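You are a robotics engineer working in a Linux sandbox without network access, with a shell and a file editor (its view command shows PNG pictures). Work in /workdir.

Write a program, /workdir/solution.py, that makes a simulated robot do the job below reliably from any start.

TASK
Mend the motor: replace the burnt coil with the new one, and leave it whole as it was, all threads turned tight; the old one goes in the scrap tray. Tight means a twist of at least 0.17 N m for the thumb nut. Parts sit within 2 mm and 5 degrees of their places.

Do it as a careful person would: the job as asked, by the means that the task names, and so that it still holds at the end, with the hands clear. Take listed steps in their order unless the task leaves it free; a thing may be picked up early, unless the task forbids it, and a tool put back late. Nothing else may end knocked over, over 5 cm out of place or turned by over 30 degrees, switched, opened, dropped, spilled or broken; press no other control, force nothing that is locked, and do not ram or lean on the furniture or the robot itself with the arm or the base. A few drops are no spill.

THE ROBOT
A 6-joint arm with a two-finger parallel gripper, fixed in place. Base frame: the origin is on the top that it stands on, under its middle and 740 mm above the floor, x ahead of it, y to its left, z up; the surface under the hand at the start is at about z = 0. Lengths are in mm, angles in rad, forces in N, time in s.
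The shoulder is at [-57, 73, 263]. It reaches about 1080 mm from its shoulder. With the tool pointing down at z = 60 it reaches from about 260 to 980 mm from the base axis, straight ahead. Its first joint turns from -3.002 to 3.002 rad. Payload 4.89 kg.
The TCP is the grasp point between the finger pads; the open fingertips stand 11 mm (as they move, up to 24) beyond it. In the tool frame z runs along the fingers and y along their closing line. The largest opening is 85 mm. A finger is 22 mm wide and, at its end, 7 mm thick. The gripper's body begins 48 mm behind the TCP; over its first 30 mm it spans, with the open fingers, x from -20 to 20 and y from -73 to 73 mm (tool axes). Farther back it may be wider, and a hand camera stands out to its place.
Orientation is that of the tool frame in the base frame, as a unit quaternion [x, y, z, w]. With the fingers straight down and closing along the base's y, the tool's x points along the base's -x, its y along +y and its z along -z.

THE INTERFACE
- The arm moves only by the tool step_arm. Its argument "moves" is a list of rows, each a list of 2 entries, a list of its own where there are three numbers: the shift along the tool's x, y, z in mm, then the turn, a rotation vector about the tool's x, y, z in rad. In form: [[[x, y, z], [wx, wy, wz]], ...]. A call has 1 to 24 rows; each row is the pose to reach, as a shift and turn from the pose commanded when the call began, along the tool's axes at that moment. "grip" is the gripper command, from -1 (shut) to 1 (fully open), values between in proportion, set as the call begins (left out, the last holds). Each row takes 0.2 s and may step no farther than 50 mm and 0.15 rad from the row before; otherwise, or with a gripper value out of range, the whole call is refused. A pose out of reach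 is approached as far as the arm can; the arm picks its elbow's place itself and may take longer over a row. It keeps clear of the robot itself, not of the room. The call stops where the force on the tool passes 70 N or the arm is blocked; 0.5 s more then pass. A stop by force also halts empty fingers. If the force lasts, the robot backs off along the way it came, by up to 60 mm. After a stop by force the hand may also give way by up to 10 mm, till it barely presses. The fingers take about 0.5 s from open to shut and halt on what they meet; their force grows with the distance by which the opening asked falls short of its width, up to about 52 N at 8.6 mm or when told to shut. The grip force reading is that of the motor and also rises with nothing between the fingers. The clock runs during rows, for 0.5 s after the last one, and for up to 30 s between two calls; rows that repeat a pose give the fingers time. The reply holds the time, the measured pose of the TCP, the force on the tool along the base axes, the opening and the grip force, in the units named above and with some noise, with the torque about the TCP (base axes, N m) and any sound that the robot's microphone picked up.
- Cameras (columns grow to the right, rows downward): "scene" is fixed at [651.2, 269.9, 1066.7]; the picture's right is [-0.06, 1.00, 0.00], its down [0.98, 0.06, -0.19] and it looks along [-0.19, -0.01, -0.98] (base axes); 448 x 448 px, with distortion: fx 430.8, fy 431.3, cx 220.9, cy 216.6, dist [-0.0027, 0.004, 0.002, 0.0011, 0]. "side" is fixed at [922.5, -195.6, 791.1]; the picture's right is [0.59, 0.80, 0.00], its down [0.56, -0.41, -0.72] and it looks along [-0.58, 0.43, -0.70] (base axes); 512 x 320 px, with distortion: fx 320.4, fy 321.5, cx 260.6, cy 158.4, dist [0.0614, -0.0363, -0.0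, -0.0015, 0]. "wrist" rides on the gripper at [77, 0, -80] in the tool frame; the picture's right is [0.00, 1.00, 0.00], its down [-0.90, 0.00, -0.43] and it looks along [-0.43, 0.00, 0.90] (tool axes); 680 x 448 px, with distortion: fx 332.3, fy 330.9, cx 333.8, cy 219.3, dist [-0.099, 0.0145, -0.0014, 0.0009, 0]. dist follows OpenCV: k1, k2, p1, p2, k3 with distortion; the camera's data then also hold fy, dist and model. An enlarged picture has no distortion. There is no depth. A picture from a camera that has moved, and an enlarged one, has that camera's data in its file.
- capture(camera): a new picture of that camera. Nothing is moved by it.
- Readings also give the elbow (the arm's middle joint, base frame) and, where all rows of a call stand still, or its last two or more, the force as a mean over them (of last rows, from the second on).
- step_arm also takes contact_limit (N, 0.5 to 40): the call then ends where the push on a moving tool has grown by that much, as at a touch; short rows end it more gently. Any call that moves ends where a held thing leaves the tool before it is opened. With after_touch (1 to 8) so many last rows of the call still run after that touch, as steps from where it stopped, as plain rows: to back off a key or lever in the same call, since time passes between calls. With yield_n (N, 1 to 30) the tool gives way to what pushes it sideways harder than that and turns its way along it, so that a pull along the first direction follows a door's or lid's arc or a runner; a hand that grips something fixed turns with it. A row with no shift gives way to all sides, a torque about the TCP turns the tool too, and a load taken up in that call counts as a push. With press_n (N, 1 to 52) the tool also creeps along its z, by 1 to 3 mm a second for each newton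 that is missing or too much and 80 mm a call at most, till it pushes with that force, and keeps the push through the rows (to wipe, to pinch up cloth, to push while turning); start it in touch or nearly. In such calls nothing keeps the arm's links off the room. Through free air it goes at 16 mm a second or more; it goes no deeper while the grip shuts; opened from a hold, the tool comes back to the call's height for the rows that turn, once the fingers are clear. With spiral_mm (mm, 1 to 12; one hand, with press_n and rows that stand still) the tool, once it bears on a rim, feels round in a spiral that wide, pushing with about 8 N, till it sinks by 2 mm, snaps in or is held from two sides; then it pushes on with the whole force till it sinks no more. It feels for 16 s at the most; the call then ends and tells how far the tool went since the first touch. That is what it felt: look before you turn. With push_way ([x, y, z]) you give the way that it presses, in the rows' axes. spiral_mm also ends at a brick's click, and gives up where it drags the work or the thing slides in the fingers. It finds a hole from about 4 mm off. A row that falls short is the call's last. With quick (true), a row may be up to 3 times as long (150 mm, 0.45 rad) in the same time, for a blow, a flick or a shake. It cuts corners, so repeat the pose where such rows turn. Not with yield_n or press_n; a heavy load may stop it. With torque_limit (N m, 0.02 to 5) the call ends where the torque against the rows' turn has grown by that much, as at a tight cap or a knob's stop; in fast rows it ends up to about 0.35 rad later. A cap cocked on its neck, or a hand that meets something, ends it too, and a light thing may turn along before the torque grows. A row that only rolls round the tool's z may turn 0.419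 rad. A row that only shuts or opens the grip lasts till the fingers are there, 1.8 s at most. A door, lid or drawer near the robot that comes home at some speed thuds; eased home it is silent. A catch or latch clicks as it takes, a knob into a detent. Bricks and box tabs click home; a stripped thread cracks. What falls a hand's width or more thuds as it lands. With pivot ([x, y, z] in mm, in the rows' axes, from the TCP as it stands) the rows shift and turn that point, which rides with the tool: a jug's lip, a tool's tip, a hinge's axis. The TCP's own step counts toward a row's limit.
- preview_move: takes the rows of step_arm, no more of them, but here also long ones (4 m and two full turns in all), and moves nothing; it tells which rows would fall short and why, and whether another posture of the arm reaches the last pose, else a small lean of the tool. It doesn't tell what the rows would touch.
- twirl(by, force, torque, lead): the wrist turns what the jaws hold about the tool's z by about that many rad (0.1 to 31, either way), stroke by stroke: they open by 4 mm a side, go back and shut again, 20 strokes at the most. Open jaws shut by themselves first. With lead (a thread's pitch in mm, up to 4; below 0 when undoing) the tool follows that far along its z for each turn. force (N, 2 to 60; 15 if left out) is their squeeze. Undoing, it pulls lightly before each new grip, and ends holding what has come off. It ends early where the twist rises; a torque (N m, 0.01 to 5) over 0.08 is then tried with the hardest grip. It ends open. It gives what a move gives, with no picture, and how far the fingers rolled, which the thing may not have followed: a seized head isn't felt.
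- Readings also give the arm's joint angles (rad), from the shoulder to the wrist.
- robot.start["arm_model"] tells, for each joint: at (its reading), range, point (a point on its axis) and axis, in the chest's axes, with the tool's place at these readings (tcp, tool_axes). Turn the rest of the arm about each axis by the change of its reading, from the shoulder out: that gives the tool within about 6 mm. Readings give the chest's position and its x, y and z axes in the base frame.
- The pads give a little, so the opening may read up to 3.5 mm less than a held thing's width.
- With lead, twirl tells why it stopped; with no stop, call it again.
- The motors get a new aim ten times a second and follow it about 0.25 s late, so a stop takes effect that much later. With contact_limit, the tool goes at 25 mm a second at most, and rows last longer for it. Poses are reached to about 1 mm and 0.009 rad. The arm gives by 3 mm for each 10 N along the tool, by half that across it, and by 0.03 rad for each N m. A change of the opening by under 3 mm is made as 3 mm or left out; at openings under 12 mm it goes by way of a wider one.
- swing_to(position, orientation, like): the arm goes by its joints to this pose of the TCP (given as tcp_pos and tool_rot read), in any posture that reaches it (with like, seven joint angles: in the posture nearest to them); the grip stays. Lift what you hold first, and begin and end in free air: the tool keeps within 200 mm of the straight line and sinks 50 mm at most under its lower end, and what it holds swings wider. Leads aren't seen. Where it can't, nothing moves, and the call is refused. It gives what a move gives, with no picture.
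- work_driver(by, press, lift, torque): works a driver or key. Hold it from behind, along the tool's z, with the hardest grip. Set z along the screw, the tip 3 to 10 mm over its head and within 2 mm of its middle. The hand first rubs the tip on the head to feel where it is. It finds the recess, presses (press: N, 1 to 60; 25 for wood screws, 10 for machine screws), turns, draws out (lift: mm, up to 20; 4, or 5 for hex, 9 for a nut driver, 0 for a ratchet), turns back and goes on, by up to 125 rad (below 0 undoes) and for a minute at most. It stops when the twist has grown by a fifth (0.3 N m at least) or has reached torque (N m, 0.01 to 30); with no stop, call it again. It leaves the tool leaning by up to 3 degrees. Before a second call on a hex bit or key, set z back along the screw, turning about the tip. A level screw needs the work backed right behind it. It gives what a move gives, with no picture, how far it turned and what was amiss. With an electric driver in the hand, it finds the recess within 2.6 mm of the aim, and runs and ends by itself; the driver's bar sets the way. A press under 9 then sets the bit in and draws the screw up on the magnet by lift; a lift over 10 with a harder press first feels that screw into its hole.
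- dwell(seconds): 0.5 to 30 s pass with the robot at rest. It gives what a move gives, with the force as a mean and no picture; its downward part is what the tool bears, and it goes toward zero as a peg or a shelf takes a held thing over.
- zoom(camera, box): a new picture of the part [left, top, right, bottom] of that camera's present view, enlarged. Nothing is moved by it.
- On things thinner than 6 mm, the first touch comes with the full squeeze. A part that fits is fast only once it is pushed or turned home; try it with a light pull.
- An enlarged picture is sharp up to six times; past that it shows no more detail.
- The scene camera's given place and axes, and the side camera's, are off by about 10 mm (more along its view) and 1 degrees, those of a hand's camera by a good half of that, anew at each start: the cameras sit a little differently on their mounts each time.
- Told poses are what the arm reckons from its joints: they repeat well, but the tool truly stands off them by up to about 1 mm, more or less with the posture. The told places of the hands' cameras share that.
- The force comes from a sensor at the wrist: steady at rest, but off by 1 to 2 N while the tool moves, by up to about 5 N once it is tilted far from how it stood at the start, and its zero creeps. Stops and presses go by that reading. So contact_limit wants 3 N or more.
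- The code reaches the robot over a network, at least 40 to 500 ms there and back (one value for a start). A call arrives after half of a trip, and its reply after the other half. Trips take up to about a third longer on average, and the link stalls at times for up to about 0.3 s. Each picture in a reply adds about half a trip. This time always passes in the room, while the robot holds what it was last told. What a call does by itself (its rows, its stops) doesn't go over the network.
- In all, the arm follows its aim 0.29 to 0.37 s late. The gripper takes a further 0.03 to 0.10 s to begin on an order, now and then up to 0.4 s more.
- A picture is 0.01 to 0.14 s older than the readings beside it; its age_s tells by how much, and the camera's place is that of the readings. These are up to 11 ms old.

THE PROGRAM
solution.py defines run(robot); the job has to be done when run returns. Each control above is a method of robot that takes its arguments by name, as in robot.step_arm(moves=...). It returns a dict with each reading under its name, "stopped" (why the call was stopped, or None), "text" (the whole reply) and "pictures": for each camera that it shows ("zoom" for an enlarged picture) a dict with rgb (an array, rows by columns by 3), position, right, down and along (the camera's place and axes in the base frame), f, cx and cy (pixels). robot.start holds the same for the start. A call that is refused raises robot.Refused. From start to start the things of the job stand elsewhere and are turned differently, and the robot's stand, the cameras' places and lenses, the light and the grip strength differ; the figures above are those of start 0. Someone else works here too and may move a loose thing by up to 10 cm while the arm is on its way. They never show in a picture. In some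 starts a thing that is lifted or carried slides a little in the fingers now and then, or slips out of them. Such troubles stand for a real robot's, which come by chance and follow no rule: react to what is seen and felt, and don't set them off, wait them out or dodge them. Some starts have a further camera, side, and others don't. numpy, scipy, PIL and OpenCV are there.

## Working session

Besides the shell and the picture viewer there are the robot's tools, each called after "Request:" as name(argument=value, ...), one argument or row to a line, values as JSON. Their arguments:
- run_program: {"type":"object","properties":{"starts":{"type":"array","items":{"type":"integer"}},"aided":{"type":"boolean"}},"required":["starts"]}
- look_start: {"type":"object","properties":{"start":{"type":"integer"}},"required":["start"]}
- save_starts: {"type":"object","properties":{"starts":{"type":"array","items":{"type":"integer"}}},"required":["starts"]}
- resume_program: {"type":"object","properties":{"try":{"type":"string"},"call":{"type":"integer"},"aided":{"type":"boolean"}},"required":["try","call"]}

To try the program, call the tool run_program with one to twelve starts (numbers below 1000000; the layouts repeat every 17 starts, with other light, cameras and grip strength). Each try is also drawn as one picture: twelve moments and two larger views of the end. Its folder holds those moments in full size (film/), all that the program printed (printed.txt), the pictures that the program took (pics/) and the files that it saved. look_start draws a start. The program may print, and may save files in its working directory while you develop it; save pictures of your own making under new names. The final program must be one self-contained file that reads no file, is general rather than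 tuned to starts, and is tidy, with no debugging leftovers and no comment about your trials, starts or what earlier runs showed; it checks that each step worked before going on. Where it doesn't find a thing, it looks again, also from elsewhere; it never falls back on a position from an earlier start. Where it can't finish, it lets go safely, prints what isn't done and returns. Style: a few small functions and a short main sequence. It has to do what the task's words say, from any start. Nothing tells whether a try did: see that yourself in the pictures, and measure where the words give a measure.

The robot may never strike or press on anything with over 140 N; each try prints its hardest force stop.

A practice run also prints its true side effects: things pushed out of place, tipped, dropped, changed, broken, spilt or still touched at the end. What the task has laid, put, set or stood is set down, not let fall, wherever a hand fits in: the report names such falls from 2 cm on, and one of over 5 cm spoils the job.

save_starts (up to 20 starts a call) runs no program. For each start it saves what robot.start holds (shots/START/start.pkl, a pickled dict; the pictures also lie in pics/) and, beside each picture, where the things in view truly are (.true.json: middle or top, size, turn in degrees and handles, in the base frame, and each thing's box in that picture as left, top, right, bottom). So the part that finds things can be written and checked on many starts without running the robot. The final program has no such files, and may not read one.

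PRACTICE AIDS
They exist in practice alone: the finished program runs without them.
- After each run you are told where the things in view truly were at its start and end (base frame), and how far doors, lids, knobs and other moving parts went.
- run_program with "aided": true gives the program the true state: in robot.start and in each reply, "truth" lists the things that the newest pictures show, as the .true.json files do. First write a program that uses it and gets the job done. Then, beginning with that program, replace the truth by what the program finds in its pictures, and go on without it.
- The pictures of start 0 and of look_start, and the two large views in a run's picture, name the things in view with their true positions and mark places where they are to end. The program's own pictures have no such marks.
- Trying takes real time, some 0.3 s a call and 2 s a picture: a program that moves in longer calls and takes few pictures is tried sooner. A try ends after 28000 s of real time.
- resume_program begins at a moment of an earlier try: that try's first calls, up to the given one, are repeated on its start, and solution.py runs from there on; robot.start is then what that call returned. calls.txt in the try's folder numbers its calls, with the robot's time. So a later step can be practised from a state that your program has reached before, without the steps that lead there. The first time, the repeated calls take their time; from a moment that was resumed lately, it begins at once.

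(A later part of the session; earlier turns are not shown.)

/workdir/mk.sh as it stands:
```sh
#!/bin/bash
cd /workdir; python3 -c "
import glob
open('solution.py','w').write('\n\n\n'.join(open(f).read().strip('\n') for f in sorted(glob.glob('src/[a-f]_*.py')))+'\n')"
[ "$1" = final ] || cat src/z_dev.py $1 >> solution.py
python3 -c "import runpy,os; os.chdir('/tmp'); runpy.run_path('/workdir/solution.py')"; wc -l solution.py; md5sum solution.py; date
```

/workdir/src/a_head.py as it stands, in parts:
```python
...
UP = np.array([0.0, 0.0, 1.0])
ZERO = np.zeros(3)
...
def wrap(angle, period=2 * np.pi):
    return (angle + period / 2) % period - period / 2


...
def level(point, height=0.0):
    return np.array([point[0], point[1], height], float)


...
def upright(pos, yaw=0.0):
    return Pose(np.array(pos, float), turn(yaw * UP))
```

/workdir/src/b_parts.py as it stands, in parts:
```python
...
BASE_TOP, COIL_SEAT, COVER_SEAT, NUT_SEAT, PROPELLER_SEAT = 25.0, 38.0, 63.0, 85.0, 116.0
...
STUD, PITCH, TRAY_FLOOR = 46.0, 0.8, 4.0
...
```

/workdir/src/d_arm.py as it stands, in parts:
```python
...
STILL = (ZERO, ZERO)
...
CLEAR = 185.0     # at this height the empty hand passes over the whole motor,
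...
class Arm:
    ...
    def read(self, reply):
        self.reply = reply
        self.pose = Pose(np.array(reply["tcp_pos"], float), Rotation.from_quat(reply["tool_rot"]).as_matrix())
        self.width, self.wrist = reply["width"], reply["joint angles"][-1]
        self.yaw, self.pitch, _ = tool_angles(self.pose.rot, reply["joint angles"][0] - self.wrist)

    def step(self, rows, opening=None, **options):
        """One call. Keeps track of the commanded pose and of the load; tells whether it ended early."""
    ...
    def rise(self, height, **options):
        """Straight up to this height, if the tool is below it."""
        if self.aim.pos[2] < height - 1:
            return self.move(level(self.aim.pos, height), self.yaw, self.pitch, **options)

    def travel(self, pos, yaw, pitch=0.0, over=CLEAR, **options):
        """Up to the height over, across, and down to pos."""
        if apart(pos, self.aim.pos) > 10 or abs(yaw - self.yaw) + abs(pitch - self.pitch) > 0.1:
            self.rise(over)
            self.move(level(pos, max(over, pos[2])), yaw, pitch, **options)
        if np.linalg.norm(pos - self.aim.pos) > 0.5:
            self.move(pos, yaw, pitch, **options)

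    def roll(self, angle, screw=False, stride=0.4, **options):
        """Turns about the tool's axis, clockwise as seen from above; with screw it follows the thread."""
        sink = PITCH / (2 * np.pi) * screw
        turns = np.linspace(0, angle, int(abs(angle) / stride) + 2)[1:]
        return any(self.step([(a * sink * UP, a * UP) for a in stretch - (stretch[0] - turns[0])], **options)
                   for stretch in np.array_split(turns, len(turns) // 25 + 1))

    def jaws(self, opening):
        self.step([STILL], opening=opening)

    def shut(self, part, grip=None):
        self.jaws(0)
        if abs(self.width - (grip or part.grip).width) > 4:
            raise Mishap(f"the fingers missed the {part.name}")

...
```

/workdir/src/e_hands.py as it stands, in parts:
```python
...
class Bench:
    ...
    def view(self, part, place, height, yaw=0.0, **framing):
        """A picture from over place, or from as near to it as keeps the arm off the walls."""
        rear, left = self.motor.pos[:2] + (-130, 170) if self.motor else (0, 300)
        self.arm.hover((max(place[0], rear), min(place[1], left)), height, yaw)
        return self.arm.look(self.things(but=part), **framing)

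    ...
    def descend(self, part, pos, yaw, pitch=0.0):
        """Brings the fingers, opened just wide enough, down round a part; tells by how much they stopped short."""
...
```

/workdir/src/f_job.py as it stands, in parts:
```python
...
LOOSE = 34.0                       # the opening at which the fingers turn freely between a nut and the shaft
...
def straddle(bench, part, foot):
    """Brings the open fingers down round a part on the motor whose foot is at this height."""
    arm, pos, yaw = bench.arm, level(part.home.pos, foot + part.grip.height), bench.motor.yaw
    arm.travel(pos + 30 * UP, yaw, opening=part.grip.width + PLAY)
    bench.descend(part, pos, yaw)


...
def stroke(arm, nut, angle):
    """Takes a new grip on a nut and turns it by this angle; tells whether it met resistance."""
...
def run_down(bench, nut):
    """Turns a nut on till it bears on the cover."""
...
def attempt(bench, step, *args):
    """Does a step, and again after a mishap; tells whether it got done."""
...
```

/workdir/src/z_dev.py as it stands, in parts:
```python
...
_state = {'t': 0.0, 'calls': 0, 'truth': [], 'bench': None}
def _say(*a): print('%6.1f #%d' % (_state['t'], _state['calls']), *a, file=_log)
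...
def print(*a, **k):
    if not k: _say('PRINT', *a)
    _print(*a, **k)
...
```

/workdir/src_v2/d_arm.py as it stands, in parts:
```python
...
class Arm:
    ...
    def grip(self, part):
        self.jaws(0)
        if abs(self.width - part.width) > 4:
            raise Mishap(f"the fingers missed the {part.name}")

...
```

```bash
cd /workdir && cat > dev/x8_base.py <<'E'


_state['limit'] = 4000
def _things(bench):
    arm = bench.arm
    arm.rise(CLEAR); arm.roll(-arm.wrist); bench.view(bench.cover, bench.motor.pos, 230)
    for nut in bench.nuts:
        for t in _state['truth']:
            if t['name'] == 'thumb nut' and abs(t['centre'][0] - nut.home.pos[0]) < 10: nut.true_yaw = t['yaw']
    return ' '.join('%s %s:%s/%s' % (t['name'][-5:], t['centre'], t['yaw'], t['tilt']) for t in _state['truth'] if t['name'] in ('thumb nut', 'motor cover', 'new coil'))
def _curve(bench, nut, angle, limit=0.45, step=0.025, opening=0, reads=3):
    arm = bench.arm
    yaw = wrap(np.radians(nut.true_yaw + 22.5), np.pi / 4)
    pos = level(nut.home.pos, NUT_SEAT + nut.grip.height)
    arm.travel(pos + 30 * UP, yaw, opening=32)
    bench.descend(nut, pos, yaw)
    arm.step([STILL] * 3); zero = arm.reply["ft_torque"][2]
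    arm.jaws(opening); out = []
    for k in range(int(abs(angle) / step) + 1):
        if k: arm.step([(ZERO, np.sign(angle) * step * UP)] * 2)
        ts = []
        for _ in range(reads):
            arm.step([STILL] * 2); ts.append(arm.reply["ft_torque"][2] - zero)
        out.append('%s%s' % ('/'.join('%.0f' % (100 * t) for t in ts), "'" if arm.width > 23.6 else ''))
        if np.sign(angle) * np.mean(ts) > limit: break
    arm.jaws(LOOSE)
    print('CURVE', nut.home.pos[0].round(), angle, ' '.join(out), '\n      ', _things(bench))
def _restore(bench):
    motor = bench.motor = upright(np.array([_MX, _MY, 0.0]))
    for part, seat in {bench.cover: COVER_SEAT * UP, bench.new_coil: COIL_SEAT * UP, bench.propeller: PROPELLER_SEAT * UP,
                       bench.nuts[0]: (-STUD, 0, NUT_SEAT), bench.nuts[1]: (STUD, 0, NUT_SEAT)}.items(): part.home = motor @ upright(seat)
    for part in (bench.cover, *bench.nuts): part.pose, part.mounted = part.home, True
    print('before', _things(bench))
def plan(bench): return [('r', _restore), ('x', _experiment)]
_run2 = run
def run(robot):
    robot.start = dict(robot.capture(camera='wrist'), **{k: v for k, v in robot.start.items() if k != 'pictures'})
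    _run2(robot)
_MX, _MY = 351.3, 200.0
E
cat dev/x8_base.py > dev/x8.py; cat >> dev/x8.py <<'E'
def _experiment(bench):
    for nut in bench.nuts[::-1]: _curve(bench, nut, -0.5, limit=9)
E
./mk.sh dev/x8.py
```

```text
1352 solution.py
251b4076f6c235f278a860d9a7f13744  solution.py
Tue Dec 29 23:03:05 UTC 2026
```

Request:
resume_program(
  try="043_start1006",
  call=455,
  aided=true,
)

```text
start 1006: the program ran to its end; ended at 1245 s after 195 calls; force stops 0; side effects: none; picture: runs/047_start1006/film.png
truly, at the start (base frame, mm): new coil middle [528.0, 122.0, 20.0], turned -177.0 degrees; motor cover middle [350.0, 200.0, 81.0], turned 0.0 degrees; thumb nut middle [304.0, 200.0, 93.0], turned 0.0 degrees; thumb nut middle [396.0, 200.0, 93.0], turned 0.0 degrees; fan propeller middle [349.0, 214.0, 134.0], turned 0.0 degrees; motor scrap top [701.0, 248.0, 4.0], turned -13.0 degrees; fan motor leaflet middle [350.0, 522.0, 133.0], turned -8.0 degrees
truly, at the end (base frame, mm): motor rotor middle [350.0, 200.0, 86.0], turned 2.0 degrees; new coil middle [350.0, 200.0, 58.0], turned -178.0 degrees; motor cover middle [350.0, 200.0, 81.0], turned 0.0 degrees; thumb nut middle [304.0, 200.0, 93.0], turned -78.0 degrees; thumb nut middle [396.0, 200.0, 93.0], turned -87.0 degrees; fan propeller middle [384.0, 29.0, 18.0], turned 0.0 degrees; burnt coil middle [702.0, 248.0, 24.0], turned 1.0 degrees; motor scrap top [701.0, 248.0, 4.0], turned -13.0 degrees; rotor stand middle [540.0, 310.0, 8.0], turned 0.0 degrees; fan motor leaflet middle [350.0, 522.0, 133.0], turned -8.0 degrees; pivot block middle [210.0, -120.0, 15.0], turned -14.0 degrees; scrap tray middle [701.0, 248.0, 13.0], turned -13.0 degrees
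before  coil [350.0, 200.0, 58.0]:-177.0/0 cover [350.0, 200.0, 81.0]:0.0/0 b nut [304.0, 200.0, 93.0]:-108.0/0 b nut [396.0, 200.0, 93.0]:-119.0/0
CURVE 397.0 -0.5 -19/-20/9 -32/7/-9 -31/14/7 -30/-5/15 -28/13/8 -15/-26/-21 -17/-2/16 -15/-12/-4 -15/-24/6 8/-28/-11 17/-26/-8 -19/-8/-19 -21/-22/0 12/8/-9 -18/4/-6 -10/-9/-17 -9/8/6 11/2/-10 -14/-5/12 -11/-12/2 -5/3/16 
        coil [350.0, 200.0, 58.0]:-177.0/0 cover [350.0, 200.0, 81.0]:0.0/0 b nut [304.0, 200.0, 93.0]:-107.0/0 b nut [396.0, 200.0, 93.0]:-90.0/0
CURVE 305.0 -0.5 -20/20/4 10/-34/-12 -8/8/-27 -2/10/-21 5/-28/-27 4/-28/-9 10/-23/4 -31/-29/16 -27/-26/-25 15/-25/12 -12/12/1 9/-9/12 8/-3/11 -1/9/-12 1/-12/-12 13/16/-8 -17/17/-15 -15/16/15 10/15/1 -3/0/12 -9/-6/-5 
        coil [350.0, 200.0, 58.0]:-178.0/0 cover [350.0, 200.0, 81.0]:0.0/0 b nut [304.0, 200.0, 93.0]:-78.0/0 b nut [396.0, 200.0, 93.0]:-87.0/0
The motor is mended.
```

```bash
cd /workdir && cat dev/x8_base.py > dev/x8.py; cat >> dev/x8.py <<'E'
def _reads(arm, zero, n):
    ts = []
    for _ in range(n):
        arm.step([STILL] * 2); ts.append(arm.reply["ft_torque"][2] - zero)
    return ' '.join('%.0f' % (100 * t) for t in ts)
def _chatter(bench, nut, off):
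    arm = bench.arm
    yaw = wrap(np.radians(nut.true_yaw + 22.5 + off), np.pi / 4)
    pos = level(nut.home.pos, NUT_SEAT + nut.grip.height)
    arm.travel(pos + 30 * UP, yaw, opening=32)
    bench.descend(nut, pos, yaw)
    arm.step([STILL] * 3); zero = arm.reply["ft_torque"][2]
    for opening in (22, 19, 0):
        arm.jaws(opening)
        r = _reads(arm, zero, 8)
        d = [arm.robot.dwell(seconds=1.5) for _ in range(3)]
        print('off', off, 'opening', opening, 'w', arm.width, 'gf', arm.reply['gripper_force'], r, '| dwell', [x['ft_torque'][2] for x in d])
    _say(d[-1]['text'])
    arm.jaws(LOOSE)
    print(_things(bench))
def _experiment(bench):
    a, b = bench.nuts
    _chatter(bench, a, 0)
    _chatter(bench, a, 22)
    for nut in (b, a): _curve(bench, nut, 0.9, limit=0.6)
E
./mk.sh dev/x8.py
```

```text
1375 solution.py
1e66e71306398cfe5fb8aed865a07f42  solution.py
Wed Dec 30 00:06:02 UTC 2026
```

Request:
resume_program(
  try="043_start1006",
  call=455,
  aided=true,
)

```text
start 1006: the program ran to its end; ended at 1578 s after 415 calls; force stops 0; side effects: none; picture: runs/048_start1006/film.png
truly, at the start (base frame, mm): new coil middle [528.0, 122.0, 20.0], turned -177.0 degrees; motor cover middle [350.0, 200.0, 81.0], turned 0.0 degrees; thumb nut middle [304.0, 200.0, 93.0], turned 0.0 degrees; thumb nut middle [396.0, 200.0, 93.0], turned 0.0 degrees; fan propeller middle [349.0, 214.0, 134.0], turned 0.0 degrees; motor scrap top [701.0, 248.0, 4.0], turned -13.0 degrees; fan motor leaflet middle [350.0, 522.0, 133.0], turned -8.0 degrees
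truly, at the end (base frame, mm): motor rotor middle [350.0, 200.0, 86.0], turned 0.0 degrees; motor cover middle [350.0, 200.0, 81.0], turned 0.0 degrees; thumb nut middle [304.0, 200.0, 93.0], turned -144.0 degrees; thumb nut middle [396.0, 200.0, 93.0], turned -158.0 degrees; fan propeller middle [384.0, 29.0, 18.0], turned 0.0 degrees; burnt coil middle [702.0, 248.0, 24.0], turned 1.0 degrees; motor scrap top [701.0, 248.0, 4.0], turned -13.0 degrees; rotor stand middle [540.0, 310.0, 8.0], turned 0.0 degrees; fan motor leaflet middle [350.0, 522.0, 133.0], turned -8.0 degrees; pivot block middle [210.0, -120.0, 15.0], turned -14.0 degrees; scrap tray middle [701.0, 248.0, 13.0], turned -13.0 degrees
before cover [350.0, 200.0, 81.0]:0.0/0 b nut [304.0, 200.0, 93.0]:-108.0/0 b nut [396.0, 200.0, 93.0]:-119.0/0
off 0 opening 22 w 23.1 gf 16.1 -1 4 10 5 -4 2 1 2 | dwell [0.12, 0.04, 0.04]
off 0 opening 19 w 23.1 gf 21.4 -11 -3 3 2 -7 -3 10 2 | dwell [0.01, 0.08, -0.03]
off 0 opening 0 w 23.1 gf 52.6 -8 -7 0 -21 15 25 1 17 | dwell [0.28, 0.17, -0.18]
cover [350.0, 200.0, 81.0]:0.0/0 b nut [304.0, 200.0, 93.0]:-108.0/0 b nut [396.0, 200.0, 93.0]:-119.0/0
off 22 opening 22 w 24.8 gf 16.3 3 -5 -5 0 3 2 0 -1 | dwell [0.01, -0.05, -0.05]
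off 22 opening 19 w 24.8 gf 31.1 -10 3 10 1 -12 10 -3 -12 | dwell [-0.1, -0.09, -0.03]
off 22 opening 0 w 24.8 gf 53.5 13 13 7 -21 16 10 15 -10 | dwell [0.16, 0.02, -0.2]
cover [350.0, 200.0, 81.0]:0.0/0 b nut [304.0, 200.0, 93.0]:-107.0/0 b nut [396.0, 200.0, 93.0]:-119.0/0
CURVE 397.0 0.9 -20/17/17 32/21/7 15/33/34 11/6/12 13/15/15 28/29/14 23/39/16 28/33/14 22/27/27 41/42/36 26/39/21 27/31/23 31/25/27 33/24/19 27/41/29 30/30/26 36/36/25 33/31/31 39/28/33 40/31/30 38/40/34 41/42/35 50/37/35 36/32/39 36/35/34 47/34/38 40/36/36 36/35/30 39/30/22' 36/31/27' 32/27/30' 35/27/27' 30/29/26' 29/28/25' 32/24/22' 35/24/24' 31/25/26' 
       cover [350.0, 200.0, 81.0]:0.0/0 b nut [304.0, 200.0, 93.0]:-107.0/0 b nut [396.0, 200.0, 93.0]:-158.0/0
CURVE 305.0 0.9 -16/-18/-26 31/17/-4 26/42/22 15/31/6 14/4/22 50/42/46 14/49/20 21/15/34 40/25/16 50/20/45 29/24/17 45/29/28 39/23/39 33/39/23 25/44/30 52/34/44 42/40/42 51/28/39 53/44/32 37/30/33 44/33/41 38/30/28 37/45/29 44/38/33 41/29/30 32/42/25' 32/24/26' 27/31/25' 40/36/26' 40/32/26' 32/22/23' 29/22/22' 29/29/22' 27/24/29' 31/21/18' 26/24/26' 33/16/13' 
       cover [350.0, 200.0, 81.0]:0.0/0 b nut [304.0, 200.0, 93.0]:-144.0/0 b nut [396.0, 200.0, 93.0]:-158.0/0
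The motor is mended.
```

```bash
cd /workdir && sed -e '/^def _restore/,$d' dev/x8_base.py > dev/x9_base.py && python3 - <<'E'
s=open('/workdir/dev/x9_base.py').read()
s=s.replace("""out.append('%s%s' % ('/'.join('%.0f' % (100 * t) for t in ts), "'" if arm.width > 23.6 else ''))""",
"""out.append('%.0f%s' % (100 * np.mean(ts), "'" if arm.width > 23.6 else '')); peak = max(peak, max(np.sign(angle) * np.array(ts)))""")
s=s.replace("arm.jaws(opening); out = []","arm.jaws(opening); out = []; peak = 0; gf = arm.reply['gripper_force']")
s=s.replace("angle, ' '.join(out),","angle, 'gf', gf, 'peak %.2f' % peak, ' '.join(out),")
open('/workdir/dev/x9_base.py','w').write(s)
E
cat dev/x9_base.py > dev/x9.py; cat >> dev/x9.py <<'E'
def _experiment(bench):
    print('before', _things(bench))
    a, b = bench.nuts
    _curve(bench, a, 0.6, limit=9, step=0.05, reads=5)
    _curve(bench, b, -0.9, limit=9, step=0.05, reads=5)
_plan = plan
def plan(bench): return _plan(bench)[:3] + [('x', _experiment)]
E
./mk.sh dev/x9.py
```

```text
1345 solution.py
df97feb2e9b71ae6a9f593aec0a259c9  solution.py
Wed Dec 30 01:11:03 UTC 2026
```

Request:
run_program(
  starts=[0,1,2,3],
  aided=true,
)

```text
start 0: the program ran to its end; ended at 348 s after 241 calls; force stops 0; side effects: none; picture: runs/049_start0/film.png
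truly, at the start (base frame, mm): new coil middle [461.0, 218.0, 20.0], turned 20.0 degrees; motor cover middle [300.0, 200.0, 81.0], turned 0.0 degrees; thumb nut middle [254.0, 200.0, 93.0], turned 0.0 degrees; thumb nut middle [346.0, 200.0, 93.0], turned 0.0 degrees; fan propeller middle [299.0, 214.0, 134.0], turned 0.0 degrees; burnt coil middle [300.0, 200.0, 58.0], turned 0.0 degrees; motor scrap top [699.0, 188.0, 4.0], turned -34.0 degrees; fan motor leaflet middle [252.0, 496.0, 133.0], turned -10.0 degrees
truly, at the end (base frame, mm): motor rotor middle [300.0, 200.0, 86.0], turned 0.0 degrees; new coil middle [461.0, 218.0, 20.0], turned 20.0 degrees; motor cover middle [300.0, 200.0, 81.0], turned 0.0 degrees; thumb nut middle [254.0, 200.0, 93.0], turned 0.0 degrees; thumb nut middle [346.0, 200.0, 93.0], turned 51.0 degrees; fan propeller middle [384.0, 30.0, 18.0], turned 0.0 degrees; burnt coil middle [300.0, 200.0, 58.0], turned 0.0 degrees; motor scrap top [699.0, 188.0, 4.0], turned -34.0 degrees; rotor stand middle [490.0, 310.0, 8.0], turned 0.0 degrees; fan motor leaflet middle [252.0, 496.0, 133.0], turned -10.0 degrees; pivot block middle [160.0, -120.0, 15.0], turned -14.0 degrees
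before  coil [461.0, 218.0, 20.0]:20.0/0 cover [300.0, 200.0, 81.0]:0.0/0 b nut [254.0, 200.0, 93.0]:0.0/0 b nut [346.0, 200.0, 93.0]:0.0/0
CURVE 254.0 0.6 gf 52.4 peak 0.60 5 36 46 35' 31' 21' 18' 31' 7' 5' 1' -6' 
        coil [461.0, 218.0, 20.0]:20.0/0 cover [300.0, 200.0, 81.0]:0.0/0 b nut [254.0, 200.0, 93.0]:0.0/0 b nut [346.0, 200.0, 93.0]:0.0/0
CURVE 346.0 -0.9 gf 51.8 peak 0.24 4 -18 -20 -21 -18 -15 -12 -9 -4 -7 -5 -4 -2 -3 -4 -3 -3 -3 -4 
        coil [461.0, 218.0, 20.0]:20.0/0 cover [300.0, 200.0, 81.0]:0.0/0 b nut [254.0, 200.0, 93.0]:0.0/0 b nut [346.0, 200.0, 93.0]:51.0/0
The motor is mended.

start 1: the program ran to its end; ended at 349 s after 241 calls; force stops 0; side effects: none; picture: runs/049_start1/film.png
truly, at the start (base frame, mm): new coil middle [619.0, 125.0, 20.0], turned -139.0 degrees; motor cover middle [400.0, 200.0, 81.0], turned 0.0 degrees; thumb nut middle [354.0, 200.0, 93.0], turned 0.0 degrees; thumb nut middle [446.0, 200.0, 93.0], turned 0.0 degrees; fan propeller middle [399.0, 214.0, 134.0], turned 0.0 degrees; burnt coil middle [400.0, 200.0, 58.0], turned 0.0 degrees; motor scrap top [782.0, 161.0, 4.0], turned 13.0 degrees; pivot block middle [260.0, -120.0, 15.0], turned -14.0 degrees
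truly, at the end (base frame, mm): motor rotor middle [400.0, 200.0, 86.0], turned 0.0 degrees; new coil middle [619.0, 125.0, 20.0], turned -139.0 degrees; motor cover middle [400.0, 200.0, 81.0], turned 0.0 degrees; thumb nut middle [354.0, 200.0, 93.0], turned 0.0 degrees; thumb nut middle [446.0, 200.0, 93.0], turned 51.0 degrees; fan propeller middle [419.0, 29.0, 18.0], turned 0.0 degrees; motor scrap top [782.0, 161.0, 4.0], turned 13.0 degrees; rotor stand middle [590.0, 310.0, 8.0], turned 0.0 degrees; fan motor leaflet middle [473.0, 495.0, 133.0], turned 0.0 degrees; pivot block middle [260.0, -120.0, 15.0], turned -14.0 degrees; scrap tray middle [782.0, 161.0, 13.0], turned 13.0 degrees
before  coil [619.0, 125.0, 20.0]:-139.0/0 cover [400.0, 200.0, 81.0]:0.0/0 b nut [354.0, 200.0, 93.0]:0.0/0 b nut [446.0, 200.0, 93.0]:0.0/0
CURVE 354.0 0.6 gf 49.4 peak 0.57 1 35 50 42' 36' 27' 27' 20' 16' 14' 8' 3' 
        coil [619.0, 125.0, 20.0]:-139.0/0 cover [400.0, 200.0, 81.0]:0.0/0 b nut [354.0, 200.0, 93.0]:0.0/0 b nut [446.0, 200.0, 93.0]:0.0/0
CURVE 446.0 -0.9 gf 49.7 peak 0.26 1 -19 -23 -21 -18 -16 -16 -11 -10 -8 -4 -3 -3 -3 -3 -3 -4 -2 -1 
        coil [619.0, 125.0, 20.0]:-139.0/0 cover [400.0, 200.0, 81.0]:0.0/0 b nut [354.0, 200.0, 93.0]:0.0/0 b nut [446.0, 200.0, 93.0]:51.0/0
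The motor is mended.

start 2: the program ran to its end; ended at 287 s after 241 calls; force stops 0; side effects: none; picture: runs/049_start2/film.png
truly, at the start (base frame, mm): new coil middle [558.0, 229.0, 20.0], turned 166.0 degrees; motor cover middle [400.0, 200.0, 81.0], turned 0.0 degrees; thumb nut middle [354.0, 200.0, 93.0], turned 0.0 degrees; thumb nut middle [446.0, 200.0, 93.0], turned 0.0 degrees; fan propeller middle [399.0, 214.0, 134.0], turned 0.0 degrees; burnt coil middle [400.0, 200.0, 58.0], turned 0.0 degrees; motor scrap top [695.0, 152.0, 4.0], turned 11.0 degrees; rotor stand middle [590.0, 310.0, 8.0], turned 0.0 degrees
truly, at the end (base frame, mm): motor rotor middle [400.0, 200.0, 86.0], turned 0.0 degrees; new coil middle [558.0, 229.0, 20.0], turned 166.0 degrees; motor cover middle [400.0, 200.0, 81.0], turned 0.0 degrees; thumb nut middle [354.0, 200.0, 93.0], turned 0.0 degrees; thumb nut middle [446.0, 200.0, 93.0], turned 51.0 degrees; fan propeller middle [424.0, 29.0, 18.0], turned 0.0 degrees; burnt coil middle [400.0, 200.0, 58.0], turned 0.0 degrees; motor scrap top [695.0, 152.0, 4.0], turned 11.0 degrees; rotor stand middle [590.0, 310.0, 8.0], turned 0.0 degrees; fan motor leaflet middle [333.0, 497.0, 133.0], turned 14.0 degrees; scrap tray middle [695.0, 152.0, 13.0], turned 11.0 degrees; pivot block middle [260.0, -120.0, 15.0], turned -14.0 degrees
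before  coil [558.0, 229.0, 20.0]:166.0/0 cover [400.0, 200.0, 81.0]:0.0/0 b nut [354.0, 200.0, 93.0]:0.0/0 b nut [446.0, 200.0, 93.0]:0.0/0
CURVE 355.0 0.6 gf 56.8 peak 0.73 -1 44 58 51' 39' 33' 31' 25' 17' 12' 8' -9' 
        coil [558.0, 229.0, 20.0]:166.0/0 cover [400.0, 200.0, 81.0]:0.0/0 b nut [354.0, 200.0, 93.0]:0.0/0 b nut [446.0, 200.0, 93.0]:0.0/0
CURVE 447.0 -0.9 gf 56.9 peak 0.32 -1 -24 -23 -24 -21 -19 -16 -12 -10 -10 -6 -4 -4 -4 -3 -4 -4 -4 -2 
        coil [558.0, 229.0, 20.0]:166.0/0 cover [400.0, 200.0, 81.0]:0.0/0 b nut [354.0, 200.0, 93.0]:0.0/0 b nut [446.0, 200.0, 93.0]:51.0/0
The motor is mended.

start 3: the program ran to its end; ended at 312 s after 241 calls; force stops 0; side effects: none; picture: runs/049_start3/film.png
truly, at the start (base frame, mm): new coil middle [528.0, 122.0, 20.0], turned -177.0 degrees; motor cover middle [350.0, 200.0, 81.0], turned 0.0 degrees; thumb nut middle [304.0, 200.0, 93.0], turned 0.0 degrees; thumb nut middle [396.0, 200.0, 93.0], turned 0.0 degrees; fan propeller middle [349.0, 214.0, 134.0], turned 0.0 degrees; burnt coil middle [350.0, 200.0, 58.0], turned 0.0 degrees; motor scrap top [701.0, 248.0, 4.0], turned -13.0 degrees; fan motor leaflet middle [350.0, 522.0, 133.0], turned -8.0 degrees; rotor stand middle [540.0, 310.0, 8.0], turned 0.0 degrees
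truly, at the end (base frame, mm): motor rotor middle [350.0, 200.0, 86.0], turned 0.0 degrees; new coil middle [528.0, 122.0, 20.0], turned -177.0 degrees; motor cover middle [350.0, 200.0, 81.0], turned 0.0 degrees; thumb nut middle [304.0, 200.0, 93.0], turned 0.0 degrees; thumb nut middle [396.0, 200.0, 93.0], turned 51.0 degrees; fan propeller middle [383.0, 30.0, 18.0], turned 0.0 degrees; burnt coil middle [350.0, 200.0, 58.0], turned 0.0 degrees; motor scrap top [701.0, 248.0, 4.0], turned -13.0 degrees; rotor stand middle [540.0, 310.0, 8.0], turned 0.0 degrees; fan motor leaflet middle [350.0, 522.0, 133.0], turned -8.0 degrees; pivot block middle [210.0, -120.0, 15.0], turned -14.0 degrees; scrap tray middle [701.0, 248.0, 13.0], turned -13.0 degrees
before  coil [528.0, 122.0, 20.0]:-177.0/0 cover [350.0, 200.0, 81.0]:0.0/0 b nut [304.0, 200.0, 93.0]:0.0/0 b nut [396.0, 200.0, 93.0]:0.0/0
CURVE 304.0 0.6 gf 49.1 peak 0.59 1 38 46' 39' 32' 44' 25' 26' 16' 18' 6' 1' 
        coil [528.0, 122.0, 20.0]:-177.0/0 cover [350.0, 200.0, 81.0]:0.0/0 b nut [304.0, 200.0, 93.0]:0.0/0 b nut [396.0, 200.0, 93.0]:0.0/0
CURVE 396.0 -0.9 gf 49.0 peak 0.30 -1 -22 -27 -25 -21 -22 -16 -13 -3 -5 -5 -2 -4 -0 -3 -4 -4 -2 -3 
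        coil [528.0, 122.0, 20.0]:-177.0/0 cover [350.0, 200.0, 81.0]:0.0/0 b nut [304.0, 200.0, 93.0]:0.0/0 b nut [396.0, 200.0, 93.0]:51.0/0
The motor is mended.
```

```bash
cd /workdir && cat dev/x9_base.py > dev/x10.py; cat >> dev/x10.py <<'E'
def _ease(bench, nut, angle):
    straddle(bench, nut, NUT_SEAT)
    while angle > 0:
        stroke(bench.arm, nut, -min(angle, 2.5)); angle -= 2.5
    bench.arm.jaws(LOOSE)
def _kind(bench): return {(300, 200): 1, (400, 200): 2, (350, 200): 3, (500, 150): 4, (450, 250): 5}[tuple(50 * np.round(bench.motor.pos[:2] / 50).astype(int))]
def _finish(bench):
    a, b = bench.nuts
    for nut in (a, b):
        run_down(bench, nut); bench.arm.jaws(LOOSE); print('run down', _things(bench))
        _ease(bench, nut, 0.8)
    print('eased', _things(bench))
    for nut in (a, b): _curve(bench, nut, 1.1, limit=0.15, step=0.05, reads=4)
    for nut in (a, b): _curve(bench, nut, 1.5, limit=0.6, step=0.05, reads=4)
    for nut in (a, b): _curve(bench, nut, 0.6, limit=0.6, step=0.05, reads=4)
    _curve(bench, b, -1.5, limit=9, step=0.05, reads=4)
def _experiment(bench):
    print('kind', _kind(bench), 'before', _things(bench))
    a, b = bench.nuts; kind = _kind(bench)
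    if kind == 1:
        _ease(bench, a, 0.9); print(_things(bench))
        _curve(bench, a, 1.3, limit=9, step=0.05, reads=4)
        _curve(bench, a, -0.8, limit=9, step=0.05, reads=4)
        _ease(bench, a, 5); _ease(bench, b, 5); print('both loose', _things(bench))
        return _finish(bench)
    for nut in (a, b): attempt(bench, remove, nut)
    if kind >= 3:
        attempt(bench, remove, bench.cover)
        if kind == 5:
            attempt(bench, scrap_old_coil); attempt(bench, refit, bench.new_coil)
        attempt(bench, refit, bench.cover)
    if kind in (4, 5):
        arm = bench.arm; straddle(bench, bench.cover, COVER_SEAT); arm.shut(bench.cover)
        z = arm.pose.pos[2]; arm.step([STILL] * 12, press_n=40); print('pressed', z, arm.reply['text'])
        arm.jaws(40)
    b.home = upright(b.home.pos, 1.2)
    for nut in (a, b): attempt(bench, fit_nut, nut)
    print('fitted', _things(bench))
    _finish(bench)
_plan = plan
def plan(bench): return _plan(bench)[:3] + [('x', _experiment)]
E
./mk.sh dev/x10.py
```

```text
1379 solution.py
c0f9f7aa59c8baa3bfb01c0d50d700df  solution.py
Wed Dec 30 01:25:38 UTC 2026
```

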